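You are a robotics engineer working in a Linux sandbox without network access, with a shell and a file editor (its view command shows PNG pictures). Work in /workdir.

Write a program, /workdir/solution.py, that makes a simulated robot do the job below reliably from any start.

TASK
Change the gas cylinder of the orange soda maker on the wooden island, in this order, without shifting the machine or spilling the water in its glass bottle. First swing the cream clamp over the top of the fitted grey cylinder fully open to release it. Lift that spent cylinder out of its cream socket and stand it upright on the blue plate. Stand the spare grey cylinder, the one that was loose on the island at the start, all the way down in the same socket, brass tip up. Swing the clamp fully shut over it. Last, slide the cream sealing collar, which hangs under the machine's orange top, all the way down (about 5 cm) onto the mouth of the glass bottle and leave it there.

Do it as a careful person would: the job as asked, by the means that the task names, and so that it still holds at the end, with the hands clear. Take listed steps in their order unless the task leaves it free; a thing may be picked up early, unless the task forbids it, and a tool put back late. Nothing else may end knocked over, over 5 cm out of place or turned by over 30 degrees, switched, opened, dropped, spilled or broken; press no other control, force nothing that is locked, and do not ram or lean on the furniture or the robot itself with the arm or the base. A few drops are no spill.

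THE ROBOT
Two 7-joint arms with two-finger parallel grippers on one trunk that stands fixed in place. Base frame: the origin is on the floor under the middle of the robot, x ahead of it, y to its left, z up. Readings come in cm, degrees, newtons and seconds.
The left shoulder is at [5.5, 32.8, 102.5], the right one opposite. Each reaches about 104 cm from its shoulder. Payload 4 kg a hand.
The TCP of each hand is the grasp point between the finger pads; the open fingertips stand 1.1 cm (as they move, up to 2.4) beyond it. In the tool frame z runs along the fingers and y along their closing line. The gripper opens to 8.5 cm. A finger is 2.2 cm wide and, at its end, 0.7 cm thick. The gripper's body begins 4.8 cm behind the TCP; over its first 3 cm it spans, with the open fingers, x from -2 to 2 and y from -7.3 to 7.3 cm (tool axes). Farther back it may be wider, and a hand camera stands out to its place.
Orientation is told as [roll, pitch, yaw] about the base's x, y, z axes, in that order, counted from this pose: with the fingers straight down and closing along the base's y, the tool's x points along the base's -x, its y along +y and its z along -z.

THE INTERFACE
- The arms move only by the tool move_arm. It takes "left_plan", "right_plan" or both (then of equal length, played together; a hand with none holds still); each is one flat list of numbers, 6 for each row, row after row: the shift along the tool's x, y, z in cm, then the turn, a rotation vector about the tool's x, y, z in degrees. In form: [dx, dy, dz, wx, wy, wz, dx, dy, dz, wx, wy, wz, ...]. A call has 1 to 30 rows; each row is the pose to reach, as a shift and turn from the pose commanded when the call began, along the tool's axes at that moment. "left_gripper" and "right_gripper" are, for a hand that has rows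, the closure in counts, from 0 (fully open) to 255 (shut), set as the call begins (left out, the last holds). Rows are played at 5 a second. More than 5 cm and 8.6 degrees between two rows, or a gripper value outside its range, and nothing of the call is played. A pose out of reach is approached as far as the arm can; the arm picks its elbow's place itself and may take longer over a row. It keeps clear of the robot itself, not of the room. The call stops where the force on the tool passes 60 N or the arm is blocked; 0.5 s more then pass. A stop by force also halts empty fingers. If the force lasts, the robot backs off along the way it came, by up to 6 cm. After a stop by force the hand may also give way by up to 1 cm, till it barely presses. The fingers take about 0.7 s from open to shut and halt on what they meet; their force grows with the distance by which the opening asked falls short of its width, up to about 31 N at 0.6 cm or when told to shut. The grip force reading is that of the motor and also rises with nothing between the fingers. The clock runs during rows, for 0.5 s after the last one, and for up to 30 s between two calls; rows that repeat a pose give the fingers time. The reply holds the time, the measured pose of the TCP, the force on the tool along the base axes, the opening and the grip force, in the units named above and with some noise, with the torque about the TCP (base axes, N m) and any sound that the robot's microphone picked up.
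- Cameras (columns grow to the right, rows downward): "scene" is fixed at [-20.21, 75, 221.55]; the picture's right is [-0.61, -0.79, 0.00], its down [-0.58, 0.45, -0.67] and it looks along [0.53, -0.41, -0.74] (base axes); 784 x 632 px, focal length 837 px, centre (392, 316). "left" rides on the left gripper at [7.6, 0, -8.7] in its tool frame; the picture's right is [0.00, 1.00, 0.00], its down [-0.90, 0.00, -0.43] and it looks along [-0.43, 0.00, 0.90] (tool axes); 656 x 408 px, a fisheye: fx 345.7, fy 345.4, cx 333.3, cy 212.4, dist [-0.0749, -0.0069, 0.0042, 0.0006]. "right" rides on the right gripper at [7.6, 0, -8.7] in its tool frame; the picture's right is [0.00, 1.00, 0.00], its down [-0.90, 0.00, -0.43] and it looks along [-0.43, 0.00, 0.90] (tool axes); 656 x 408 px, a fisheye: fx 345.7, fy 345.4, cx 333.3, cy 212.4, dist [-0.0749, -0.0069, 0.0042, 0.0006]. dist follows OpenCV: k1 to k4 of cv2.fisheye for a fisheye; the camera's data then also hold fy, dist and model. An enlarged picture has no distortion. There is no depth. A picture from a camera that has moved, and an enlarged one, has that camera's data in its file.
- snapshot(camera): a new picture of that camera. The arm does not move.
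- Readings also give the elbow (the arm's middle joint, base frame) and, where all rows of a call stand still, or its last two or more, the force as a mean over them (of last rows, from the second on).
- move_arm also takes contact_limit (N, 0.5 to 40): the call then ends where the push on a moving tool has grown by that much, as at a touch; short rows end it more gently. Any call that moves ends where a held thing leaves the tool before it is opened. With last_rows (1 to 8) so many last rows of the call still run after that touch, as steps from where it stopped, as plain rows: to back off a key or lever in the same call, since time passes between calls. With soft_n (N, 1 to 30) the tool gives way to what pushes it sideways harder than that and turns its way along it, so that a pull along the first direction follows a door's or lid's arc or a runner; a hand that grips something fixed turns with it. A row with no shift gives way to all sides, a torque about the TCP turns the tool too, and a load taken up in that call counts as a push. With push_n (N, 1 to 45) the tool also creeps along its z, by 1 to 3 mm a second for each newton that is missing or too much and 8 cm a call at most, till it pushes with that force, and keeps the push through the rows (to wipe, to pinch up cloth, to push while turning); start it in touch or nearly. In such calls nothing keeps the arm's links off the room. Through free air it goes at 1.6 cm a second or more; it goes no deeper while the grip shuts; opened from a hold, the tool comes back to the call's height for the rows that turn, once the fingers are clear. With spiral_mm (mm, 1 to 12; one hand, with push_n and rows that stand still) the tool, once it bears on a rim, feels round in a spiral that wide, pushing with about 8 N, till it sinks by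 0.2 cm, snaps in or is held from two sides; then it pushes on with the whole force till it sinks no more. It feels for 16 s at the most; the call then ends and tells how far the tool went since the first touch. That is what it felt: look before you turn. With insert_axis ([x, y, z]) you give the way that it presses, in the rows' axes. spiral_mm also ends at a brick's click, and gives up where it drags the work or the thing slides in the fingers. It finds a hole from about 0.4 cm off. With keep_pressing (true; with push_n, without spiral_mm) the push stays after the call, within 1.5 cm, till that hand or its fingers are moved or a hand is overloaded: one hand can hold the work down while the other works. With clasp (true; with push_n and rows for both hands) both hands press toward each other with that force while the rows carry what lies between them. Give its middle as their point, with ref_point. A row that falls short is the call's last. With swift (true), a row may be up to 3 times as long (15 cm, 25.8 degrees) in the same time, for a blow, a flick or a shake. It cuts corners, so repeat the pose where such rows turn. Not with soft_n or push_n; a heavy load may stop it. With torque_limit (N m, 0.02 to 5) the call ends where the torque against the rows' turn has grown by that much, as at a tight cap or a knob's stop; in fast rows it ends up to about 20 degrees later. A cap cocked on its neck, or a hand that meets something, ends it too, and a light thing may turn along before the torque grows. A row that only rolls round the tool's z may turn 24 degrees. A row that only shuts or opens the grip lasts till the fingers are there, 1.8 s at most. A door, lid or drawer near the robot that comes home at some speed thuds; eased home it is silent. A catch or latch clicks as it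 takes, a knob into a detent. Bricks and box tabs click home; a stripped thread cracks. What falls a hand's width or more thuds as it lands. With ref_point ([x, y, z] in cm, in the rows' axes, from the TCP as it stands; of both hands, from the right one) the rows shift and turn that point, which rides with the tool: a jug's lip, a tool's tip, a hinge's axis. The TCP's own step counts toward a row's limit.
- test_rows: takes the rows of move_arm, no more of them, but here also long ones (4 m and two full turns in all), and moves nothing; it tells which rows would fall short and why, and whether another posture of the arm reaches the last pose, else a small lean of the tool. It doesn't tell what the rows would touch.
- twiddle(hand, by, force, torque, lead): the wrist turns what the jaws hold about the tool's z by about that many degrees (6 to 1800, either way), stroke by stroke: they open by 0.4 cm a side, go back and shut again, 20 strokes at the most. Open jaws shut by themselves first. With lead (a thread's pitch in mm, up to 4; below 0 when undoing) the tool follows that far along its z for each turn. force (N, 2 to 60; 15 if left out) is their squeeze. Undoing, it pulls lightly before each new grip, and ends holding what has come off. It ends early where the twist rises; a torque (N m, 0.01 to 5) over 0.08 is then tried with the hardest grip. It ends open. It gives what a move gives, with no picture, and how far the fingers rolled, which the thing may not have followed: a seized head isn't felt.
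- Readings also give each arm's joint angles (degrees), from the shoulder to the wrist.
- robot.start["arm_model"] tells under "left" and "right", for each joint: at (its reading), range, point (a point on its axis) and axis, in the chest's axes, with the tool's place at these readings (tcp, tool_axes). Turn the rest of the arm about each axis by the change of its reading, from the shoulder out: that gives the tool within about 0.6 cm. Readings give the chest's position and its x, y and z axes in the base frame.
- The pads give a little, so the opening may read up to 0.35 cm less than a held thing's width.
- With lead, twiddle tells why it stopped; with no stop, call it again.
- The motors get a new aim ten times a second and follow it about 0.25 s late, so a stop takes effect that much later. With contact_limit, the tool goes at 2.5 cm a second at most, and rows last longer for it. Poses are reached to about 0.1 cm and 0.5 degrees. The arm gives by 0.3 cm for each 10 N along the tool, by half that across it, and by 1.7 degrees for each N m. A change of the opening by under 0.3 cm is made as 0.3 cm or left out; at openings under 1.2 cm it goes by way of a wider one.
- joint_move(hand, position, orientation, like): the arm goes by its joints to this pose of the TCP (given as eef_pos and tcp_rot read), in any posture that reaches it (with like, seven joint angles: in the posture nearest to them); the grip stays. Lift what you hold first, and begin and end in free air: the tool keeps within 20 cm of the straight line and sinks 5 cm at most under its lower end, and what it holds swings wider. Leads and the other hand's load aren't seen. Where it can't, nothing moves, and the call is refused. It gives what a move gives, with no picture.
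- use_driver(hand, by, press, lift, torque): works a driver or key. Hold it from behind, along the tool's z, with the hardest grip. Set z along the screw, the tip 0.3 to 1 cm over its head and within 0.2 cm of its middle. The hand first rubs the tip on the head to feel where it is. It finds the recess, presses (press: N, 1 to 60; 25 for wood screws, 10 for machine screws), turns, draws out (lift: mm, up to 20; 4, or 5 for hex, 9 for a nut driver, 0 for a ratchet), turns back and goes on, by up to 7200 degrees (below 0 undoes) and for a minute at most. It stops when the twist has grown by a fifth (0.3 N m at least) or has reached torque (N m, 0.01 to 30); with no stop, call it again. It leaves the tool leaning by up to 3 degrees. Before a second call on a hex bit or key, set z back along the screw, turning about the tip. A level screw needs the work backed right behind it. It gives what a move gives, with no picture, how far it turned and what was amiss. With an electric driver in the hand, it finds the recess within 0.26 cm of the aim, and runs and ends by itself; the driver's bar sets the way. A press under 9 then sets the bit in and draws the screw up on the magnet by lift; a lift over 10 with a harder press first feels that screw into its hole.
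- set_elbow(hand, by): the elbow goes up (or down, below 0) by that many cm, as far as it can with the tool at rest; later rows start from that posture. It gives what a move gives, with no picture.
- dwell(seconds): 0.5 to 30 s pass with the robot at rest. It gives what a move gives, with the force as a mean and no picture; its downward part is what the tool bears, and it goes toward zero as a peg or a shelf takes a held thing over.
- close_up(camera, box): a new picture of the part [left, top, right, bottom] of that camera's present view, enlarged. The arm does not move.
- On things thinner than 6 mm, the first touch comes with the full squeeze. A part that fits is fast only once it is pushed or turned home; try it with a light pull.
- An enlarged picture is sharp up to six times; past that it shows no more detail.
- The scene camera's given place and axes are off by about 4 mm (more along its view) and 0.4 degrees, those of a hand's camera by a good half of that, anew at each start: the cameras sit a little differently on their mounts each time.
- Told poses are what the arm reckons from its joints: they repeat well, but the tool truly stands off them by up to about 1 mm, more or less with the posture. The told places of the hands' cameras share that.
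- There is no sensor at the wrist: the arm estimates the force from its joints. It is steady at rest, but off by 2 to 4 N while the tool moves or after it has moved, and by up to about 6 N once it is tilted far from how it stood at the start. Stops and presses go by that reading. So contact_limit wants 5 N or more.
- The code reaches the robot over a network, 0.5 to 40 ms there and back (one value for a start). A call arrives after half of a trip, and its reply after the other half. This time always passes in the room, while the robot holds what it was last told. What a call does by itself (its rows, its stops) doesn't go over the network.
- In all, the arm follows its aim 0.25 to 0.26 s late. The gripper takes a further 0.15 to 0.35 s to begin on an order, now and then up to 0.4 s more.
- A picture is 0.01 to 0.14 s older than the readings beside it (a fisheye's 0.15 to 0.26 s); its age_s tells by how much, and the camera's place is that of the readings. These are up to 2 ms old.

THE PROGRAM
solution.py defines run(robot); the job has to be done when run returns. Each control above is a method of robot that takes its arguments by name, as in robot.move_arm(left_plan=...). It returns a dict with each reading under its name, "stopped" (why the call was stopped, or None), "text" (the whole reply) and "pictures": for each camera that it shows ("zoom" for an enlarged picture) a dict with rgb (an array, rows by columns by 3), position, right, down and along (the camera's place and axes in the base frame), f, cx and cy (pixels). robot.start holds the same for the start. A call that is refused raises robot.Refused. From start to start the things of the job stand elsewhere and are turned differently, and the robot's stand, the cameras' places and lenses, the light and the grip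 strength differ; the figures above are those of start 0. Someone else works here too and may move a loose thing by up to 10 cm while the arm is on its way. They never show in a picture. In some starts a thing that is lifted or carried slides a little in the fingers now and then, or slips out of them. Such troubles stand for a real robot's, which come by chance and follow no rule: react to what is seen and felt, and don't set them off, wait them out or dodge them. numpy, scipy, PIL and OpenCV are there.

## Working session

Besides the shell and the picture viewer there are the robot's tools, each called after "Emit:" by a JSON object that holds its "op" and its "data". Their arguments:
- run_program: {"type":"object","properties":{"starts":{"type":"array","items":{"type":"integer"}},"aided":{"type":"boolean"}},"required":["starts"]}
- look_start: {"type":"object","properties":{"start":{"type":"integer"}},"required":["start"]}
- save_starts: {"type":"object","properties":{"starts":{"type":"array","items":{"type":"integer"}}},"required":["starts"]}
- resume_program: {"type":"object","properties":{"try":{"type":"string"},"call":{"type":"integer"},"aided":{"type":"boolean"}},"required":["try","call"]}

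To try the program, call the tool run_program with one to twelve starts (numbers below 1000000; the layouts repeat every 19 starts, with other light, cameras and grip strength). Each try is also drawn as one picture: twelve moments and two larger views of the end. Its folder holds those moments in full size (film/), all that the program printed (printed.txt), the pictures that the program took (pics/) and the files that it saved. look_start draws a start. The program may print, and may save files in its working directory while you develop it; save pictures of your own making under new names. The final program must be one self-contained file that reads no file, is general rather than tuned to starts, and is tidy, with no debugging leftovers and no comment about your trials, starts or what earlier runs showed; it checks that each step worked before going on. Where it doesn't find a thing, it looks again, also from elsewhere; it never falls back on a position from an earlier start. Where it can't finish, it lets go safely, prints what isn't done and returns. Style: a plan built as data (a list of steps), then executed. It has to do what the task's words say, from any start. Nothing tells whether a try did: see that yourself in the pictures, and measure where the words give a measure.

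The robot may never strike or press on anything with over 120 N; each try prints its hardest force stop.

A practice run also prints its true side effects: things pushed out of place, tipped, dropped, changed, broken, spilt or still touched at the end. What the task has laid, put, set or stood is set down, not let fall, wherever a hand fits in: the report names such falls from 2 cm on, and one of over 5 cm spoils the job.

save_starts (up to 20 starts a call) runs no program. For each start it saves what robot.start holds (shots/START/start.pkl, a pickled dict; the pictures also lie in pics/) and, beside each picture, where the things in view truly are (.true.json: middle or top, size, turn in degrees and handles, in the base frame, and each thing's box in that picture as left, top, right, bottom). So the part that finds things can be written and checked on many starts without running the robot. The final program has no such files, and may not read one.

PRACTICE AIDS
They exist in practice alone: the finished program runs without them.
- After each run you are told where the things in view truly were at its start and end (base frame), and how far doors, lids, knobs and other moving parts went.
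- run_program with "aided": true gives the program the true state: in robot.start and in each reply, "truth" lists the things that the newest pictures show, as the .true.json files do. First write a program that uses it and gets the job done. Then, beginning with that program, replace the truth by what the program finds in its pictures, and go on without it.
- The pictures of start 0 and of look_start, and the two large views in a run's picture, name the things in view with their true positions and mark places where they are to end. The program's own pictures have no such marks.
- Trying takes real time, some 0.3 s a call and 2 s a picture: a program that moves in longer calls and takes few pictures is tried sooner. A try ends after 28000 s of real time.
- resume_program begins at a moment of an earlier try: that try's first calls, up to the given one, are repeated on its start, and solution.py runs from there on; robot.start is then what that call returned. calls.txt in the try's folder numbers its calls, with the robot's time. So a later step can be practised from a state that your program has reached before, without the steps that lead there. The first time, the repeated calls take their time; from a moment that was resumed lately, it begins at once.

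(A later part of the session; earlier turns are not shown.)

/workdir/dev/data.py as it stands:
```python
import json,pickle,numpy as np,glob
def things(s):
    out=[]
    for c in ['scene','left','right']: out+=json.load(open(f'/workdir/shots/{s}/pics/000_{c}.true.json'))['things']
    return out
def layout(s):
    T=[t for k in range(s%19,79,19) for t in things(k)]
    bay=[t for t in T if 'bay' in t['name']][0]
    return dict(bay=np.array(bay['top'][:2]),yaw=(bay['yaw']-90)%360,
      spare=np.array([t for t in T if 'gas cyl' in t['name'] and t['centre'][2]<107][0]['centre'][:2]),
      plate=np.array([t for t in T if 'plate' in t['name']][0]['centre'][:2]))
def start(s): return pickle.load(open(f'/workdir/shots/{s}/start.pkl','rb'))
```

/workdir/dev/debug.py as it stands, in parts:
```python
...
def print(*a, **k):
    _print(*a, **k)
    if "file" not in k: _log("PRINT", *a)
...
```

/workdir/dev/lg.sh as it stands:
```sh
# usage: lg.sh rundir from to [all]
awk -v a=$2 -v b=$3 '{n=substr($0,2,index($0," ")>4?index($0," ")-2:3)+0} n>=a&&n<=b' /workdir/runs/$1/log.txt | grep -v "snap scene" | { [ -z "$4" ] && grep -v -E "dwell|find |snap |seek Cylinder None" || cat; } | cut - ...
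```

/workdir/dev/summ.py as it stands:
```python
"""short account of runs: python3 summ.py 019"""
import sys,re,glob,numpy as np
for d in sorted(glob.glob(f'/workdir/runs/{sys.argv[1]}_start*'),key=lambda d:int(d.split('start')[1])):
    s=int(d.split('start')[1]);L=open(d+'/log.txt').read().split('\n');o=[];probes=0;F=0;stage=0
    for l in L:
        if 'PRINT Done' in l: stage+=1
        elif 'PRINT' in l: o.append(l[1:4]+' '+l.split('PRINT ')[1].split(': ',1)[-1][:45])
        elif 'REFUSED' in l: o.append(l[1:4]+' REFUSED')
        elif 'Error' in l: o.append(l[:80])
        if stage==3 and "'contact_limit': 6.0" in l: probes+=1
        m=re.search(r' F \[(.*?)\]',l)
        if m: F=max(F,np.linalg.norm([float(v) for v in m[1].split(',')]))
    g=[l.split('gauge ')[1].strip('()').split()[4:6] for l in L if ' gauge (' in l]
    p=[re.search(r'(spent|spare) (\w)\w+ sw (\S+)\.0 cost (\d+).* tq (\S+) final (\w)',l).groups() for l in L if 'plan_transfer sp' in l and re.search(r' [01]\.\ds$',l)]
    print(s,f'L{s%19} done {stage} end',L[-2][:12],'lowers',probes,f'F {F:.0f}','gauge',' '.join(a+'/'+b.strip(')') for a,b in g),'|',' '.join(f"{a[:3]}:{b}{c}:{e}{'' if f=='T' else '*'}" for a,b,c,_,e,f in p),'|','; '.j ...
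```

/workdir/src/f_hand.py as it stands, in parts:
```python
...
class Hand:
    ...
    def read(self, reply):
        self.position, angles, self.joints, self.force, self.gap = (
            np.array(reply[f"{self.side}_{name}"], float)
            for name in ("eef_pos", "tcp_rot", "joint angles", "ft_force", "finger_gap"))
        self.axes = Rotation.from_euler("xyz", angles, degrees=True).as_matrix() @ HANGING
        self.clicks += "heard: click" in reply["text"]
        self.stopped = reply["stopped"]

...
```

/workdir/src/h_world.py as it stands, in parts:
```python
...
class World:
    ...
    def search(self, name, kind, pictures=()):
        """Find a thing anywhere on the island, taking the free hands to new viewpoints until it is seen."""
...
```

```bash
cd /workdir/dev; python3 summ.py 019 | cut -c1-260; cd ..; grep -E "plan_transfer|PRINT T" runs/019_start117/log.txt | cut -c1-170; n=$(grep "PRINT Trying" runs/019_start117/log.txt | cut -c2-4); W=200 sh dev/lg.sh 019_start117 $((n-6)) $((n+8)); grep -E "find plate" runs/019_start118/log.txt | cut -c1-80 | sed -n '1,60p' | awk '{k=$0; sub(/^.*find plate/,"",k); printf "%s%s;", substr($0,2,3), k}' | sed 's/ 91.00//g; s/ 0.[0-9]s//g'
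```

```text
2 L2 done 7 end [392  454.7] lowers 4 F 15 gauge 102.02/0.00 0.34/0.00 0.34/5.23 | spe:r30:29.0 spa:r30:19.3 | 
9 L9 done 7 end [448  580.7] lowers 1 F 16 gauge 100.79/0.00 -0.25/0.00 -0.25/5.17 | spa:l-30:30.8 spe:l-30:32.8 spa:r30:25.9 | 276 REFUSED
114 L0 done 7 end [451  465.3] lowers 18 F 20 gauge 100.65/0.00 0.22/0.00 0.22/5.17 | spe:l55:31.2 spa:l55:31.8 spa:l55:31.2 | 310 the spare cylinder slipped or touched somethi
115 L1 done 7 end [333  409.3] lowers 5 F 20 gauge 101.22/0.00 0.03/0.00 0.03/5.14 | spe:r55:33.5 spa:r55:32.3 | 
117 L3 done 2 end [133  149.6] lowers 0 F 4 gauge 101.87/0.00 | spe:l30:31.2 spa:l-30:23.9 spa:l-30:23.9 |  38 REFUSED; 100 the spare cylinder slipped or touched somethi; 107 there is no free way for the spent cylinder.; 133 stand the spent cylinder on the pla
118 L4 done 2 end [225  276.6] lowers 0 F 4 gauge 101.07/0.00 |  | 114 moved: the blue plate.; 118 moved: the blue plate.; 134 moved: the blue plate.; 138 moved: the blue plate.; 154 moved: the blue plate.; 158 moved: the blue plate.; 174 moved: the blue plate
119 L5 done 7 end [461  489.5] lowers 3 F 19 gauge 100.86/0.00 0.10/0.00 0.10/5.20 | spa:l-30:21.6 spe:l55:28.4 spa:l55:28.5 | 
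120 L6 done 7 end [691  689.8] lowers 33 F 17 gauge 99.71/0.00 0.53/0.00 0.53/5.16 | spe:r30:17.2 spa:r30:22.6 spa:r30:14.7 spa:r30:15.4 | 
121 L7 done 7 end [368  424.7] lowers 1 F 18 gauge 101.40/0.00 0.42/0.00 0.42/5.19 | spe:l30:20.6 spa:r55:32.8 | 
122 L8 done 7 end [357  407.7] lowers 3 F 22 gauge 100.79/0.00 -0.22/0.00 -0.22/5.18 | spe:r30:26.1 spa:r30:19.8 | 
124 L10 done 7 end [631  655.5] lowers 33 F 15 gauge 100.64/0.00 -0.69/0.00 -0.69/5.16 | spe:r55:31.9 spa:r55:32.5 spa:r55:32.9 spa:r55:32.5 | 
126 L12 done 7 end [862  829.6] lowers 60 F 16 gauge 100.59/0.00 0.40/0.00 0.40/5.20 | spe:l30:29.8 spa:r55:31.3 spa:r55:31.3 spa:r55:31.7 spa:r55:31.3 | 394 moved: the spent cylinder.
[ 57   70.3]     plan_transfer None 2.6s
[ 57   70.3]     plan_transfer spent left sw 30.0 cost 106 [71.22 33.6  96.8 ] 78 > [37.83 49.48 94.1 ] 84 room 1.1 tq 31.2 final True 1.8s
[ 57   70.3]     plan_transfer spare left sw -30.0 cost 43 [65.07 14.12 92.5 ] -60 > [56.17 48.5  92.5 ] -60 room 5.9 tq 23.9 final True 1.8s
[ 96  111.5]     plan_transfer spare left sw -30.0 cost 43 [65.43 14.39 92.5 ] -60 > [56.17 48.5  92.5 ] -60 room 5.7 tq 23.9 final True 0.4s
[100  115.1] PRINT Trying again to stand the spent cylinder on the plate: the spare cylinder slipped or touched something.
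[107  122.9]     plan_transfer None 2.6s
[ 94  110.5] move_arm l 8 {'left_gripper': 255} [65.44, 14.37, 109.99] [-135.5, 90.0, -15.6] F [-1.3, -1.5, 0.9] gap 5.88 q [-32  44 -32 104  83 -60 -30] 
[ 96  111.5]     plan_transfer spare left sw -30.0 cost 43 [65.43 14.39 92.5 ] -60 > [56.17 48.5  92.5 ] -60 room 5.7 tq 23.9 final True 0.4s
[ 97  114.0] move_arm l 5  [65.4, 14.37, 111.46] [-173.8, 89.9, -54.0] F [0.4, -2.5, -1.9] gap 5.88 q [-32  42 -33 104  84 -60 -33] 
[ 99  115.1]     check hold (20.49 -0.00 -0.02 0.00) last (20.56 -0.00 -0.12 0.03) 97/16 ref (19.06 -0.00 0.01 0.03) foot [65.41 14.37 90.97] unloaded -0.5 0.2s
[100  115.1] PRINT Trying again to stand the spent cylinder on the plate: the spare cylinder slipped or touched something.
[102  116.5]     check hold (20.49 -0.00 -0.02 0.00) last (20.56 -0.00 -0.12 0.02) 98/15 ref (20.56 -0.00 0.01 0.03) foot [65.4  14.37 90.97] unloaded -0.5 0.0s
[103  119.3] move_arm l 8 {'left_gripper': 0} [65.39, 14.38, 111.46] [-175.1, 89.9, -55.3] F [1.8, -2.6, -2.0] gap 8.53 q [-32  42 -33 104  84 -60 -33] 
[104  121.8] move_arm l 10  [60.46, 23.02, 111.51] [-157.5, 90.0, -37.6] F [0.1, -2.1, -1.3] gap 8.53 q [-44  39 -30 108  93 -69 -35] 
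[107  122.9]     plan_transfer None 2.6s
[107  122.9] PRINT Stopping: there is no free way for the spent cylinder.
[107  122.9]     route 4 1.2s
 17 (58.24 17.79) 62/0 d67; 21 (58.23 17.74) 80/0 d57; 25 (58.27 17.65) 96/0 d48; 29 (58.47 17.59) 82/0 d42; 33 (58.87 19.34) 44/0 d265; 37 (58.88 19.34) 44/0 d265; 41 (58.87 19.35) 44/0 d265; 46 (58.87 19.34) 44/0 d265; 50 (58.89 19.36) 44/0 d265; 59 (58.89 19.38) 44/0 d265; 63 (58.88 19.37) 44/0 d265; 67 (58.89 19.37) 44/0 d265; 71 (58.90 19.37) 44/0 d265; 75 (58.46 17.67) 45/0 d54; 79 (58.32 17.83) 50/0 d61; 89 (58.88 19.36) 44/0 d265; 93 (58.90 19.37) 44/0 d265; 97 (58.89 19.36) 44/0 d265;101 (58.89 19.38) 44/0 d265;106 (58.58 16.96) 32/0 d47;110 (58.64 16.97) 27/0 d45;114 (58.88 19.29) 44/0 d266;118 (58.62 17.04) 32/0 d49;121 (58.60 16.99) 32/1 d47;126 (58.67 17.11) 35/0 d47;130 (58.69 17.07) 29/0 d45;134 (58.89 19.32) 44/0 d266;138 (58.62 17.03) 32/0 d49;141 (58.59 16.98) 32/0 d47;146 (58.60 16.98) 32/0 d47;150 (58.67 17.08) 33/0 d45;154 (58.88 19.31) 44/0 d266;158 (58.66 17.09) 32/0 d49;161 (58.64 17.03) 33/0 d47;166 (58.64 17.03) 33/0 d47;170 (58.71 17.10) 30/0 d45;174 (58.89 19.31) 44/0 d266;178 (58.64 17.05) 33/0 d49;181 (58.64 17.02) 33/0 d47;186 (58.64 17.01) 32/1 d47;190 (58.65 16.99) 27/0 d45;194 (58.89 19.31) 44/0 d266;198 (58.67 17.06) 32/0 d49;201 (58.65 17.04) 33/0 d47;205 (58.88 19.34) 44/0 d266;208 (58.92 19.55) 44/0 d263;212 (58.93 19.53) 44/0 d263;216 (58.93 19.54) 44/0 d263;225 (58.90 17.56) 56/0 d54;
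```

```bash
cd /workdir/dev; cat > ins.py <<'E'
"""insertion account: python3 ins.py 019 [start]"""
import sys,re,glob,numpy as np
from data import layout
np.set_printoptions(precision=2,suppress=True)
def v(s): return np.array([float(x) for x in re.split(r'[ ,]+',s.strip())])
for d in sorted(glob.glob(f'/workdir/runs/{sys.argv[1]}_start{sys.argv[2] if len(sys.argv)>2 else "*"}'),key=lambda d:int(d.split('start')[1])):
    s=int(d.split('start')[1]);L=open(d+'/log.txt').read().split('\n');stage=0;bay=layout(s)['bay'];o=[];probe=False;tr=None
    for l in L:
        if 'PRINT Done' in l: stage+=1
        if stage!=3: continue
        if "'contact_limit': 6.0" in l: probe=True;hand=v(re.search(r'\} \[(.*?)\]',l)[1])
        if 'snap' in l and 'cyl[' in l:
            c=[v(x) for x in re.findall(r'cyl\[(.*?)\]',l)];tr=min(c,key=lambda p:np.linalg.norm(p[:2]-bay))
        if 'check hold' in l and probe:
            probe=False;f=v(re.search(r'foot \[(.*?)\]',l)[1])
            if np.linalg.norm(f[:2]-bay)<2: o.append(f"{l[1:4]} true{(tr[:2]-bay).round(1)} est-true{f[:2]-tr[:2]} z{tr[2]-15:.1f}/{f[2]:.1f}")
    print(s,len(o),'; '.join(o[:int(sys.argv[3]) if len(sys.argv)>3 else 2]),'... last',o[-1] if o else '')
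E
python3 ins.py 019; python3 ins.py 019 126 32 | tr ';' '\n' | awk '{printf "%s |", $0} NR%2==0{print ""}'
```

```text
2 4 244 true[0.2 0. ] est-true[0.04 0.12] z96.0/96.0; 255 true[0.  0.2] est-true[0.05 0.05] z96.0/96.0 ... last 271 true[-0.1  0. ] est-true[ 0.09 -0.02] z92.8/92.8
9 1 326 true[-0.1 -0.1] est-true[0.08 0.13] z92.8/92.8 ... last 326 true[-0.1 -0.1] est-true[0.08 0.13] z92.8/92.8
114 18 173 true[0.1 0. ] est-true[-0.14 -0.22] z96.0/96.0; 181 true[0.  0.2] est-true[-0.19 -0.25] z96.0/96.0 ... last 324 true[0.1 0. ] est-true[-0.19 -0.26] z92.8/92.8
115 5 190 true[0.  0.2] est-true[-0.13 -0.47] z96.0/96.0; 198 true[0.  0.5] est-true[-0.16 -0.51] z96.0/96.0 ... last 227 true[-0.1  0. ] est-true[-0.11 -0.49] z92.8/92.8
117 0  ... last 
118 0  ... last 
119 3 307 true[0.  0.2] est-true[-0.02 -0.28] z96.0/96.0; 315 true[-0.1  0.4] est-true[ 0.   -0.28] z96.0/96.0 ... last 323 true[0.1 0. ] est-true[-0.01 -0.31] z92.8/92.8
120 32 230 true[0.1 0. ] est-true[-0.4 -0.3] z96.0/96.0; 238 true[0.  0.3] est-true[-0.4  -0.33] z96.0/96.0 ... last 541 true[0. 0.] est-true[-0.34 -0.31] z92.8/92.8
121 1 235 true[-0.1  0.1] est-true[-0.11 -0.8 ] z92.8/92.8 ... last 235 true[-0.1  0.1] est-true[-0.11 -0.8 ] z92.8/92.8
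122 3 220 true[0.  0.1] est-true[-0.15 -0.2 ] z96.0/96.0; 228 true[-0.2  0.4] est-true[-0.07 -0.26] z96.0/96.0 ... last 236 true[ 0.1 -0.1] est-true[-0.08 -0.17] z92.8/92.8
124 32 192 true[-0.1  0.1] est-true[-0.18 -0.37] z96.0/96.0; 200 true[-0.1  0.3] est-true[-0.18 -0.31] z96.0/96.0 ... last 516 true[0.1 0. ] est-true[-0.25 -0.35] z92.8/92.8
126 59 205 true[-0.1  0.2] est-true[ 0.08 -0.15] z96.0/96.0; 213 true[-0.2  0.4] est-true[ 0.05 -0.15] z96.0/96.0 ... last 756 true[-0.1  0. ] est-true[ 0.02 -0.22] z92.8/92.8
126 59 205 true[-0.1  0.2] est-true[ 0.08 -0.15] z96.0/96.0 | 213 true[-0.2  0.4] est-true[ 0.05 -0.15] z96.0/96.0 |
 221 true[ 0.1 -0.1] est-true[ 0.07 -0.1 ] z96.0/96.0 | 229 true[-0.3  0.1] est-true[-0.03 -0.11] z96.0/96.0 |
 237 true[-0.2  0. ] est-true[ 0.1  -0.18] z96.0/96.0 | 245 true[0.1 0.3] est-true[-0.01 -0.09] z96.0/96.0 |
 253 true[0.2 0.2] est-true[-0.02 -0.16] z96.0/96.0 | 261 true[-0.5  0.4] est-true[ 0.02 -0.17] z96.0/96.0 |
 269 true[-0.4 -0.1] est-true[ 0.02 -0.14] z96.0/96.0 | 277 true[-0.1  0.6] est-true[ 0.01 -0.12] z96.0/96.0 |
 286 true[-0.1 -0.3] est-true[ 0.05 -0.18] z96.0/96.0 | 294 true[0.4 0.4] est-true[ 0.08 -0.11] z96.0/96.0 |
 302 true[ 0.4 -0.1] est-true[ 0.06 -0.07] z96.0/96.0 | 313 true[-0.3  0.6] est-true[ 0.08 -0.11] z96.0/96.0 |
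 321 true[ 0.2 -0.3] est-true[ 0.01 -0.11] z96.0/96.0 | 329 true[-0.6  0.1] est-true[-0.03 -0.17] z96.0/96.0 |
 338 true[-0.3 -0.3] est-true[ 0.06 -0.18] z96.0/96.0 | 346 true[0.2 0.7] est-true[ 0.05 -0.16] z96.0/96.0 |
 355 true[0.5 0.1] est-true[ 0.01 -0.1 ] z96.0/96.0 | 365 true[-0.7  0.6] est-true[ 0.06 -0.08] z96.0/96.0 |
 373 true[ 0.5 -0.3] est-true[ 0.09 -0.16] z96.0/96.0 | 382 true[-0.8  0.4] est-true[ 0.03 -0.01] z96.0/96.0 |
 390 true[-0.7 -0.1] est-true[ 0.03 -0.21] z96.0/96.0 | 407 true[0.  0.2] est-true[ 0.04 -0.1 ] z96.0/96.0 |
 415 true[-0.2  0.4] est-true[ 0.   -0.14] z96.0/96.0 | 423 true[ 0.1 -0.1] est-true[-0.02 -0.15] z96.0/96.0 |
 432 true[-0.3  0.2] est-true[ 0.07 -0.17] z96.0/96.0 | 440 true[-0.2 -0.1] est-true[ 0.07 -0.17] z96.0/96.0 |
 449 true[0.1 0.4] est-true[ 0.05 -0.09] z96.0/96.0 | 457 true[0.3 0.2] est-true[-0.03 -0.14] z96.0/96.0 |
 465 true[-0.4  0.4] est-true[-0.01 -0.17] z96.0/96.0 | 473 true[-0.5  0. ] est-true[ 0.04 -0.18] z96.0/96.0 ... last 756 true[-0.1  0. ] est-true[ 0.02 -0.22] z92.8/92.8 |
```

```bash
cd /workdir; wc -l src/*.py; cat src/a_head.py src/b_things.py src/c_vision.py
```

```text
   80 src/a_head.py
  164 src/b_things.py
  203 src/c_vision.py
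   91 src/d_find.py
  187 src/e_arm.py
  125 src/f_hand.py
  201 src/g_plan.py
  160 src/h_world.py
  205 src/i_carry.py
  182 src/j_steps.py
 1598 total
"""Change the gas cylinder of the soda maker.

The things are found by fitting their outlines to the camera pictures. Every motion is
rehearsed on a model of the arm and of the things before it is made, and every step of PLAN
is checked by sight or touch before the next one begins. Lengths are in cm, angles in
degrees, forces in N. Heights of parts are counted from the island's top.
"""
import itertools
import warnings
from contextlib import suppress
from dataclasses import dataclass, replace
from typing import Callable

import cv2
import numpy as np
from scipy import ndimage
from scipy.sparse import csr_matrix
from scipy.sparse.csgraph import dijkstra
from scipy.spatial import ConvexHull
from scipy.spatial.transform import Rotation

UP = np.array([0.0, 0.0, 1.0])
WORKTOP = 91.0              # height of the island's top
WORK_AREA = ((5.0, 115.0), (-95.0, 95.0))

# Gas cylinder: (height, radius) along its outline.
BODY_PROFILE = [(0.0, 2.75), (0.3, 3.0), (23.4, 3.0), (25.0, 2.79), (25.5, 2.67), (26.9, 1.8), (27.5, 1.1)]
TIP_PROFILE = [(27.5, 1.0), (30.0, 1.0)]
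CYLINDER_RADIUS, CYLINDER_WEIGHT = 3.0, 12.0
GRIP_HEIGHT, HIGHEST_GRIP = 19.0, 22.0

PLATE_RADIUS, PLATE_RIM, PLATE_FLOOR = 10.5, 2.1, 0.5

# Machine frame: origin under the socket's middle, x toward the bottle, z up.
SOCKET_FLOOR, SOCKET_RIM, SOCKET_RADIUS = 1.8, 4.8, 3.85
HINGE = np.array([3.8, 0.0, 33.5])
CLAMP_THICKNESS, CLAMP_OPEN = 1.5, 100.0
COLLAR_TRAVEL = 5.3
HANDLE_TOP = np.array([19.0, 0.0, 27.2])


class Trouble(Exception):
    """A step cannot be finished."""


class Changed(Exception):
    """Things are not as the running step assumed, so it has to begin anew."""


# ---------------------------------------------------------------- geometry

def unit(vector):
    return vector / np.maximum(np.linalg.norm(vector, axis=-1, keepdims=True), 1e-9)


def wrap(angle):
    return (angle + 180.0) % 360.0 - 180.0


def turn(axis, angle):
    """Rotation matrices about one axis, for an array of angles."""
    x, y, z = axis
    cross = np.array([[0.0, -z, y], [z, 0.0, -x], [-y, x, 0.0]])
    angle = np.radians(angle)[..., None, None]
    return np.eye(3) + np.sin(angle) * cross + (1.0 - np.cos(angle)) * (cross @ cross)


def aim(yaw, pitch=0.0, roll=0.0):
    """Tool axes with the fingers heading along yaw, dipped by pitch, the camera on top."""
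    level = np.array([[0.0, 0.0, 1.0], [0.0, -1.0, 0.0], [1.0, 0.0, 0.0]])
    return turn(UP, yaw) @ turn((0, 1, 0), pitch) @ level @ turn(UP, roll)


def heading(yaw):
    return turn(UP, yaw)[..., 0]


def rotation_between(first, second):
    """Rotation vector in degrees, in the first frame's axes, that leads to the second."""
    return Rotation.from_matrix(first.T @ second).as_rotvec(degrees=True)


# ---------------------------------------------------------------- models of the things

class Solid:
    """A convex part, known by its corner points."""

    def __init__(self, points):
        hull = ConvexHull(points)
        self.points = points[hull.vertices]
        self.faces = np.unique(hull.equations.round(4), axis=0)

    @classmethod
    def turned(cls, profile, x=0.0, y=0.0, sides=36):
        around = heading(np.arange(sides) * 360.0 / sides)
        return cls(np.vstack([around * radius + [x, y, height] for height, radius in profile]))

    @classmethod
    def block(cls, low, high, rounding):
        ball = unit(np.array([p for p in itertools.product((-1, -0.4, 0, 0.4, 1), repeat=3)
                              if max(np.abs(p)) == 1]))
        corners = itertools.product(*zip(np.add(low, rounding), np.subtract(high, rounding)))
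        return cls(np.vstack([corner + rounding * ball for corner in np.array(list(corners))]))

    def outline(self, eye, spacing):
        """Points along the silhouette seen from eye, and the silhouette's direction there."""
        rays = unit(self.points - eye)
        ahead = unit(rays.mean(axis=0))
        right = unit(np.cross(ahead, [0.01, 0.02, 1.0]))
        flat = rays @ np.array([right, np.cross(ahead, right)]).T / np.maximum(rays @ ahead, 0.05)[:, None]
        loop = self.points[cv2.convexHull(flat.astype(np.float32) * 1000, returnPoints=False)[:, 0]]
        loop = np.vstack([loop, loop[:1]])
        sides = np.diff(loop, axis=0)
        run = np.r_[0.0, np.cumsum(np.linalg.norm(sides, axis=1))]
        at = np.arange(spacing / 2, run[-1], spacing)
        side = np.searchsorted(run, at) - 1
        along = unit(sides[side])
        return loop[side] + along * (at - run[side])[:, None], along

    def hides(self, eye, points):
        """Whether the part lies between eye and each point."""
        height = self.faces[:, :3] @ eye + self.faces[:, 3]
        slope = (points - eye) @ self.faces[:, :3].T
        share = -height / np.where(np.abs(slope) < 1e-9, 1e-9, slope)
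        enter = np.where(slope < 0, share, 0.0).max(axis=1)
        leave = np.where(slope >= 0, share, 1.0).min(axis=1)
        return (enter < leave) & (enter < 1.0 - 0.1 / np.linalg.norm(points - eye, axis=1))


BODY, TIP = Solid.turned(BODY_PROFILE), Solid.turned(TIP_PROFILE, sides=24)
DISH = Solid.turned([(1.8, PLATE_RADIUS), (PLATE_RIM, PLATE_RADIUS)], sides=60)
FRAME = [Solid.block((4.2, -6.85, 29.7), (16.2, 6.85, 33.5), 0.95),
         Solid.block((-4.7, -6.95, 0.0), (18.8, 6.95, SOCKET_FLOOR), 0.75),
         Solid.turned([(SOCKET_FLOOR, SOCKET_RADIUS), (SOCKET_RIM, SOCKET_RADIUS)]),
         Solid.turned([(SOCKET_FLOOR, 0.7), (29.7, 0.7)], 5.3, 6.0, 12),
         Solid.turned([(SOCKET_FLOOR, 0.7), (29.7, 0.7)], 5.3, -6.0, 12),
         Solid.turned([(33.5, 1.95), (34.1, 1.95)], 11.2, 0.0, 24)]
CLAMP = Solid.block((-8.0, -2.2, -CLAMP_THICKNESS), (-0.2, 2.2, 0.0), 0.25)
COLLAR = [Solid.turned([(25.55, 3.2), (27.2, 3.2)], 12.2),
          Solid(Solid.turned([(15.4, 0.75), (20.75, 0.75)], 26.45, 0.0, 12).points[:, ::-1])]


def prism(centre, bottom, top, radius=0.0, half=(0.0, 0.0), yaw=0.0):
    """An upright obstacle: a rectangle, grown by radius, between two heights."""
    return [centre[0], centre[1], np.cos(np.radians(yaw)), np.sin(np.radians(yaw)), *half, radius, bottom, top]


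@dataclass(frozen=True)
class Thing:
    """Every kind has parts to be seen, obstacles to be avoided, and the hits and doubt of a fit."""
    x: float = 0.0
    y: float = 0.0
    z: float = WORKTOP

    @property
    def place(self):
        return np.array([self.x, self.y, self.z])

    def at(self, place):
        return replace(self, x=place[0], y=place[1], z=place[2])

    def distance(self, place):
        return np.hypot(self.x - place[0], self.y - place[1])


@dataclass(frozen=True)
class Cylinder(Thing):
    """Its place is the middle of its foot; it leans toward x and y by the given angles."""
    lean_x: float = 0.0
    lean_y: float = 0.0

    LEAST_HITS = 28
    DOUBT = {"x": 1.0, "y": 1.0, "z": 0.25}

    @property
    def axes(self):
        return Rotation.from_rotvec([-self.lean_y, self.lean_x, 0.0], degrees=True).as_matrix()

    @property
    def lean(self):
        return np.hypot(self.lean_x, self.lean_y)

    def parts(self):
        axes = self.axes
        return [(BODY, axes, self.place), (TIP, axes, self.place)]

    def obstacles(self, without=()):
        return [prism(self.place, self.z, self.z + height, radius)
                for height, radius in ((25.3, CYLINDER_RADIUS), (27.0, 2.2), (30.0, 1.1))]


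@dataclass(frozen=True)
class Plate(Thing):
    LEAST_HITS = 25
    DOUBT = {"x": 1.0, "y": 1.0}

    def parts(self):
        return [(DISH, np.eye(3), self.place)]

    def obstacles(self, without=()):
        return [prism(self.place, self.z, self.z + PLATE_RIM, PLATE_RADIUS)]


@dataclass(frozen=True)
class Machine(Thing):
    yaw: float = 0.0
    clamp: float = 0.0
    collar: float = 0.0

    LEAST_HITS = 80
    DOUBT = {"x": 0.8, "y": 0.8, "z": 0.25, "yaw": 1.5}

    @property
    def axes(self):
        return turn(UP, self.yaw)

    def point(self, local):
        return self.place + np.asarray(local) @ self.axes.T

    @property
    def fitted(self):
        return Cylinder(self.x, self.y, self.z + SOCKET_FLOOR)

    def parts(self):
        axes = self.axes
        return ([(solid, axes, self.place) for solid in FRAME]
                + [(CLAMP, axes @ turn((0, 1, 0), self.clamp), self.point(HINGE))]
                + [(solid, axes, self.place - self.collar * UP) for solid in COLLAR])

    def obstacles(self, without=()):
        def shape(x, y, bottom, top, radius=0.0, half=(0.0, 0.0)):
            return prism(self.point((x, y, 0.0)), self.z + bottom, self.z + top, radius, half, self.yaw)

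        swept = CLAMP.points @ turn((0, 1, 0), self.clamp).T + HINGE
        low, high = swept.min(axis=0), swept.max(axis=0)
        shapes = {
            "frame": [shape(6.9, 0, 0, SOCKET_FLOOR, half=(11.75, 7.0)),
                      shape(0, 0, 0, SOCKET_RIM, SOCKET_RADIUS),
                      shape(5.3, 6, 0, 30.0, 0.7), shape(5.3, -6, 0, 30.0, 0.7),
                      shape(10.2, 0, 29.7, 33.5, 0.95, (5.05, 5.9)), shape(11.2, 0, 33.0, 34.5, 2.0),
                      shape(12.2, 0, 0, 16.0, 4.4), shape(12.2, 0, 0, 30.0, 3.5)],
            "clamp": [shape((low[0] + high[0]) / 2, 0, low[2], high[2], half=((high[0] - low[0]) / 2, 2.25))],
            "handle": [shape(18.0, 0, 25.5 - self.collar, 27.1 - self.collar, half=(3.0, 0.8))]}
        return [item for name, items in shapes.items() if name not in without for item in items]


# ---------------------------------------------------------------- pictures

class Picture:
    """One camera picture, with the robot's own shape as spheres that may hide things."""

    def __init__(self, data, spheres, correction=0.0):
        self.eye = np.array(data["position"], float) + correction
        self.axes = np.array([data["right"], data["down"], data["along"]], float)
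        self.focal = np.array([data["f"], data.get("fy", data["f"])], float)
        self.centre = np.array([data["cx"], data["cy"]], float) - 0.5
        self.lens = data["dist"] if data.get("model") == "fisheye" else None
        self.colour = cv2.GaussianBlur(np.log(data["rgb"].astype(np.float32) + 12.0), (0, 0), 0.8)
        self.size = np.array(self.colour.shape[1::-1])
        self.spheres = spheres[np.linalg.norm(spheres[:, :3] - self.eye, axis=1) > spheres[:, 3] + 1.0] + [0, 0, 0, 0.55]

    def project(self, points):
        seen = (points - self.eye) @ self.axes.T
        if self.lens is None:
            scale = 1.0 / np.maximum(seen[..., 2], 1e-3)
        else:
            off = np.maximum(np.hypot(seen[..., 0], seen[..., 1]), 1e-9)
            angle = np.minimum(np.arctan2(off, seen[..., 2]), 1.5)
            scale = angle * np.polyval([*self.lens[::-1], 1.0], angle ** 2) / off
        return self.centre + self.focal * seen[..., :2] * scale[..., None]

    def sample(self, pixels):
        """Logarithms of red, green and blue at an array of pixel positions."""
        flat = pixels.reshape(-1, 2).astype(np.float32)
        padded = np.pad(flat, ((0, 1024 - len(flat) % 1024), (0, 0))).reshape(-1, 1024, 2)
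        colours = cv2.remap(self.colour, padded, None, cv2.INTER_LINEAR, borderMode=cv2.BORDER_REPLICATE)
        return colours.reshape(-1, 3)[:len(flat)].reshape(*pixels.shape[:-1], 3)

    def shows(self, points, parts=()):
        """Whether each point lies in the picture with neither the robot nor parts before it."""
        pixels = self.project(points)
        visible = np.all((pixels > 3) & (pixels < self.size - 4), axis=-1)
        if self.lens is not None:
            visible &= np.linalg.norm(pixels - self.centre, axis=-1) < 0.49 * self.size[0]
        offsets = self.spheres[:, :3] - self.eye
        depth = unit(points - self.eye) @ offsets.T
        grazed = (offsets ** 2).sum(axis=1) - depth ** 2 < self.spheres[:, 3] ** 2
        nearer = (depth > 0) & (depth < np.linalg.norm(points - self.eye, axis=-1)[..., None])
        visible &= ~(grazed & nearer).any(axis=-1)
        for solid, axes, origin in parts:
            visible[visible] = ~solid.hides((self.eye - origin) @ axes, (points[visible] - origin) @ axes)
        return visible

    def covered(self, parts):
        """Mask of the pixels that show the robot or the given parts."""
        mask = np.zeros(self.colour.shape[:2], np.uint8)
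        loops = [solid.outline((self.eye - origin) @ axes, 0.5)[0] @ axes.T + origin for solid, axes, origin in parts]
        circle = heading(np.arange(0, 360, 20))[:, :2]
        for sphere in self.spheres:
            ray = unit(sphere[:3] - self.eye)
            right = unit(np.cross(ray, [0.01, 0.02, 1.0]))
            if ray @ self.axes[2] > 0.3:
                loops.append(sphere[:3] + sphere[3] * circle @ np.array([right, np.cross(ray, right)]))
        for loop in loops:
            cv2.fillPoly(mask, [np.clip(self.project(loop), -5000, 5000).astype(np.int32)], 1)
        if self.lens is not None:
            rows, columns = np.indices(mask.shape)
            mask[np.hypot(columns - self.centre[0], rows - self.centre[1]) > 0.49 * self.size[0]] = 1
        return np.pad(mask, 1, constant_values=1).astype(bool)

    def probe(self, points, covered):
        """Colours at the points, and whether each one is in plain view."""
        pixels = self.project(points)
        cell = np.clip(np.rint(pixels) + 1, 0, self.size + 1).astype(int)
        return self.sample(pixels), ~covered[cell[..., 1], cell[..., 0]]


def pinkness(colour):
    """High on the orange machine; near zero on wood, cream, grey and blue."""
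    return colour @ np.array([1.0, -1.6, 0.6], np.float32)


def blueness(colour):
    return colour[..., 2] - colour[..., 0]


def contrast(first, second):
    """Difference of two colours, in which a change of hue counts more than one of shade."""
    step = first - second
    shade = step.mean(axis=-1)
    return np.sqrt(shade ** 2 + 2.0 * ((step - shade[..., None]) ** 2).sum(axis=-1))


# ---------------------------------------------------------------- fitting outlines

class Outline:
    """The visible outline of a thing in one picture, and the edges that lie across it."""

    def __init__(self, picture, thing, others):
        self.picture = picture
        parts = thing.parts()
        spacing = max(0.15, 5.0 * np.linalg.norm(parts[0][2] + 15 * UP - picture.eye) / picture.focal[0])
        self.local, normals = [], []
        for index, (solid, axes, origin) in enumerate(parts):
            points, along = solid.outline((picture.eye - origin) @ axes, spacing)
            keep = picture.shows(points @ axes.T + origin, parts[:index] + parts[index + 1:] + others)
            points, along = points[keep], along[keep]
            self.local.append(points)
            normals.append(unit(picture.project((points + 0.02 * along) @ axes.T + origin)
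                                - picture.project(points @ axes.T + origin))[:, ::-1] * [1, -1])
        self.normals = np.vstack(normals)
        self.pixels = self.project(thing)

    def project(self, thing):
        return self.picture.project(np.vstack(
            [points @ axes.T + origin for points, (_, axes, origin) in zip(self.local, thing.parts())]))

    def shift(self, thing):
        """How far each point moves across the outline if the thing lies as given."""
        return ((self.project(thing) - self.pixels) * self.normals).sum(axis=1)

    def edges(self, reach):
        """Edge strength from -reach to reach pixels across the outline."""
        across = np.arange(-reach - 1, reach + 2)[None, :, None, None] * self.normals[:, None, None]
        beside = np.array([-2.0, 0.0, 2.0])[:, None] * (self.normals[:, ::-1] * [1, -1])[:, None, None]
        strip = self.picture.sample(self.pixels[:, None, None] + across + beside)
        line = strip.mean(axis=2)
        oblique = contrast(strip[:, 1:-1, 0], strip[:, 1:-1, 2]) / 2
        return np.maximum(contrast(line[:, 2:], line[:, :-2]) - oblique, 0.0)


@dataclass(frozen=True)
class Fit:
    thing: Thing
    hits: int           # points of the visible outline that lie on an edge
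    misses: int         # those that do not
    distance: float     # from the camera

    @property
    def merit(self):
        return self.hits - self.misses

    @property
    def convincing(self):
        return self.hits >= self.thing.LEAST_HITS and self.hits > 1.4 * self.misses

    @property
    def exact(self):
        return self.convincing and self.hits > 2.8 * self.misses


def moved(thing, names, steps):
    return replace(thing, **{name: getattr(thing, name) + step for name, step in zip(names, steps)})


def best_trials(edges, slopes, trials, blur, total):
    """The trial steps that bring most of the outline onto edges, the best first."""
    last = edges.shape[1] - 1
    ridge = (edges >= ndimage.maximum_filter1d(edges, 3, axis=1)) * edges / (edges + 0.2)
    gain = np.max([ridge[:, np.clip(np.arange(last + 1) + offset, 0, last)] * np.exp(-0.5 * (offset / blur) ** 2)
                   for offset in range(-int(2 * blur) - 1, int(2 * blur) + 2)], axis=0)
    columns = np.clip(np.rint(trials @ slopes.T).astype(int) + last // 2, 0, last)
    merit = gain[np.arange(len(edges)), columns].mean(axis=1) - 0.004 * ((total + trials) ** 2).sum(axis=1)
    return trials[np.argsort(-merit)[:25]]


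def fine_step(edges, slopes, total):
    """Robust least-squares step onto the nearest edges, and which points then lie on one."""
    rows, reach = np.arange(len(edges)), edges.shape[1] // 2
    ridge = (edges[:, 1:-1] >= edges[:, :-2]) & (edges[:, 1:-1] >= edges[:, 2:])
    peak = (ridge * edges[:, 1:-1] * np.exp(-0.5 * (np.arange(1 - reach, reach) / 2.5) ** 2)).argmax(axis=1) + 1
    before, top, after = (edges[rows, peak + offset] for offset in (-1, 0, 1))
    miss = peak - reach + np.clip((after - before) / np.maximum(2 * (2 * top - before - after), 1e-6), -1, 1)
    strong = ridge[rows, peak - 1] * top / (top + 0.1)
    step = np.zeros_like(total)
    for _ in range(5):
        weight = strong / (1.0 + (miss - slopes @ step) ** 2) / 2.0
        step = np.linalg.solve(slopes.T @ (weight[:, None] * slopes) + np.eye(len(total)),
                               slopes.T @ (weight * miss) - total)
    return step, (np.abs(miss - slopes @ step) < 1.5) & (strong > 0.4)


def fit(picture, thing, doubt, others=()):
    """Move the thing, within the doubt given for each of its fields, onto the picture's edges."""
    names, scale = list(doubt), np.array(list(doubt.values()), float)
    others = [part for other in others for part in other.parts()]
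    distance = np.linalg.norm(thing.place + 15.0 * UP - picture.eye)
    random = np.random.default_rng(0)
    total, spread = np.zeros(len(names)), np.eye(len(names))
    for searching in [True] * 4 + [False] * 3:
        outline = Outline(picture, thing, others)
        if len(outline.pixels) < thing.LEAST_HITS:
            return Fit(thing, 0, 0, distance)
        slopes = np.column_stack([outline.shift(moved(thing, names, 0.02 * step)) / 0.02 for step in np.diag(scale)])
        if searching:
            sway = np.sqrt(((slopes @ spread) * slopes).sum(axis=1))
            trials = random.multivariate_normal(np.zeros(len(names)), spread, 2500)
            trials[0] = 0.0
            best = best_trials(outline.edges(int(np.clip(3.0 * np.percentile(sway, 90), 4, 90))),
                               slopes, trials, max(0.7, 0.15 * np.percentile(sway, 75)), total)
            step = best[0]
            spread = (best - step).T @ (best - step) / len(best) + 0.04 * spread
        else:
            step, on_edge = fine_step(outline.edges(4), slopes, total)
        total += step
        thing = moved(thing, names, step * scale)
    return Fit(thing, int(on_edge.sum()), int((~on_edge).sum()), distance)
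```

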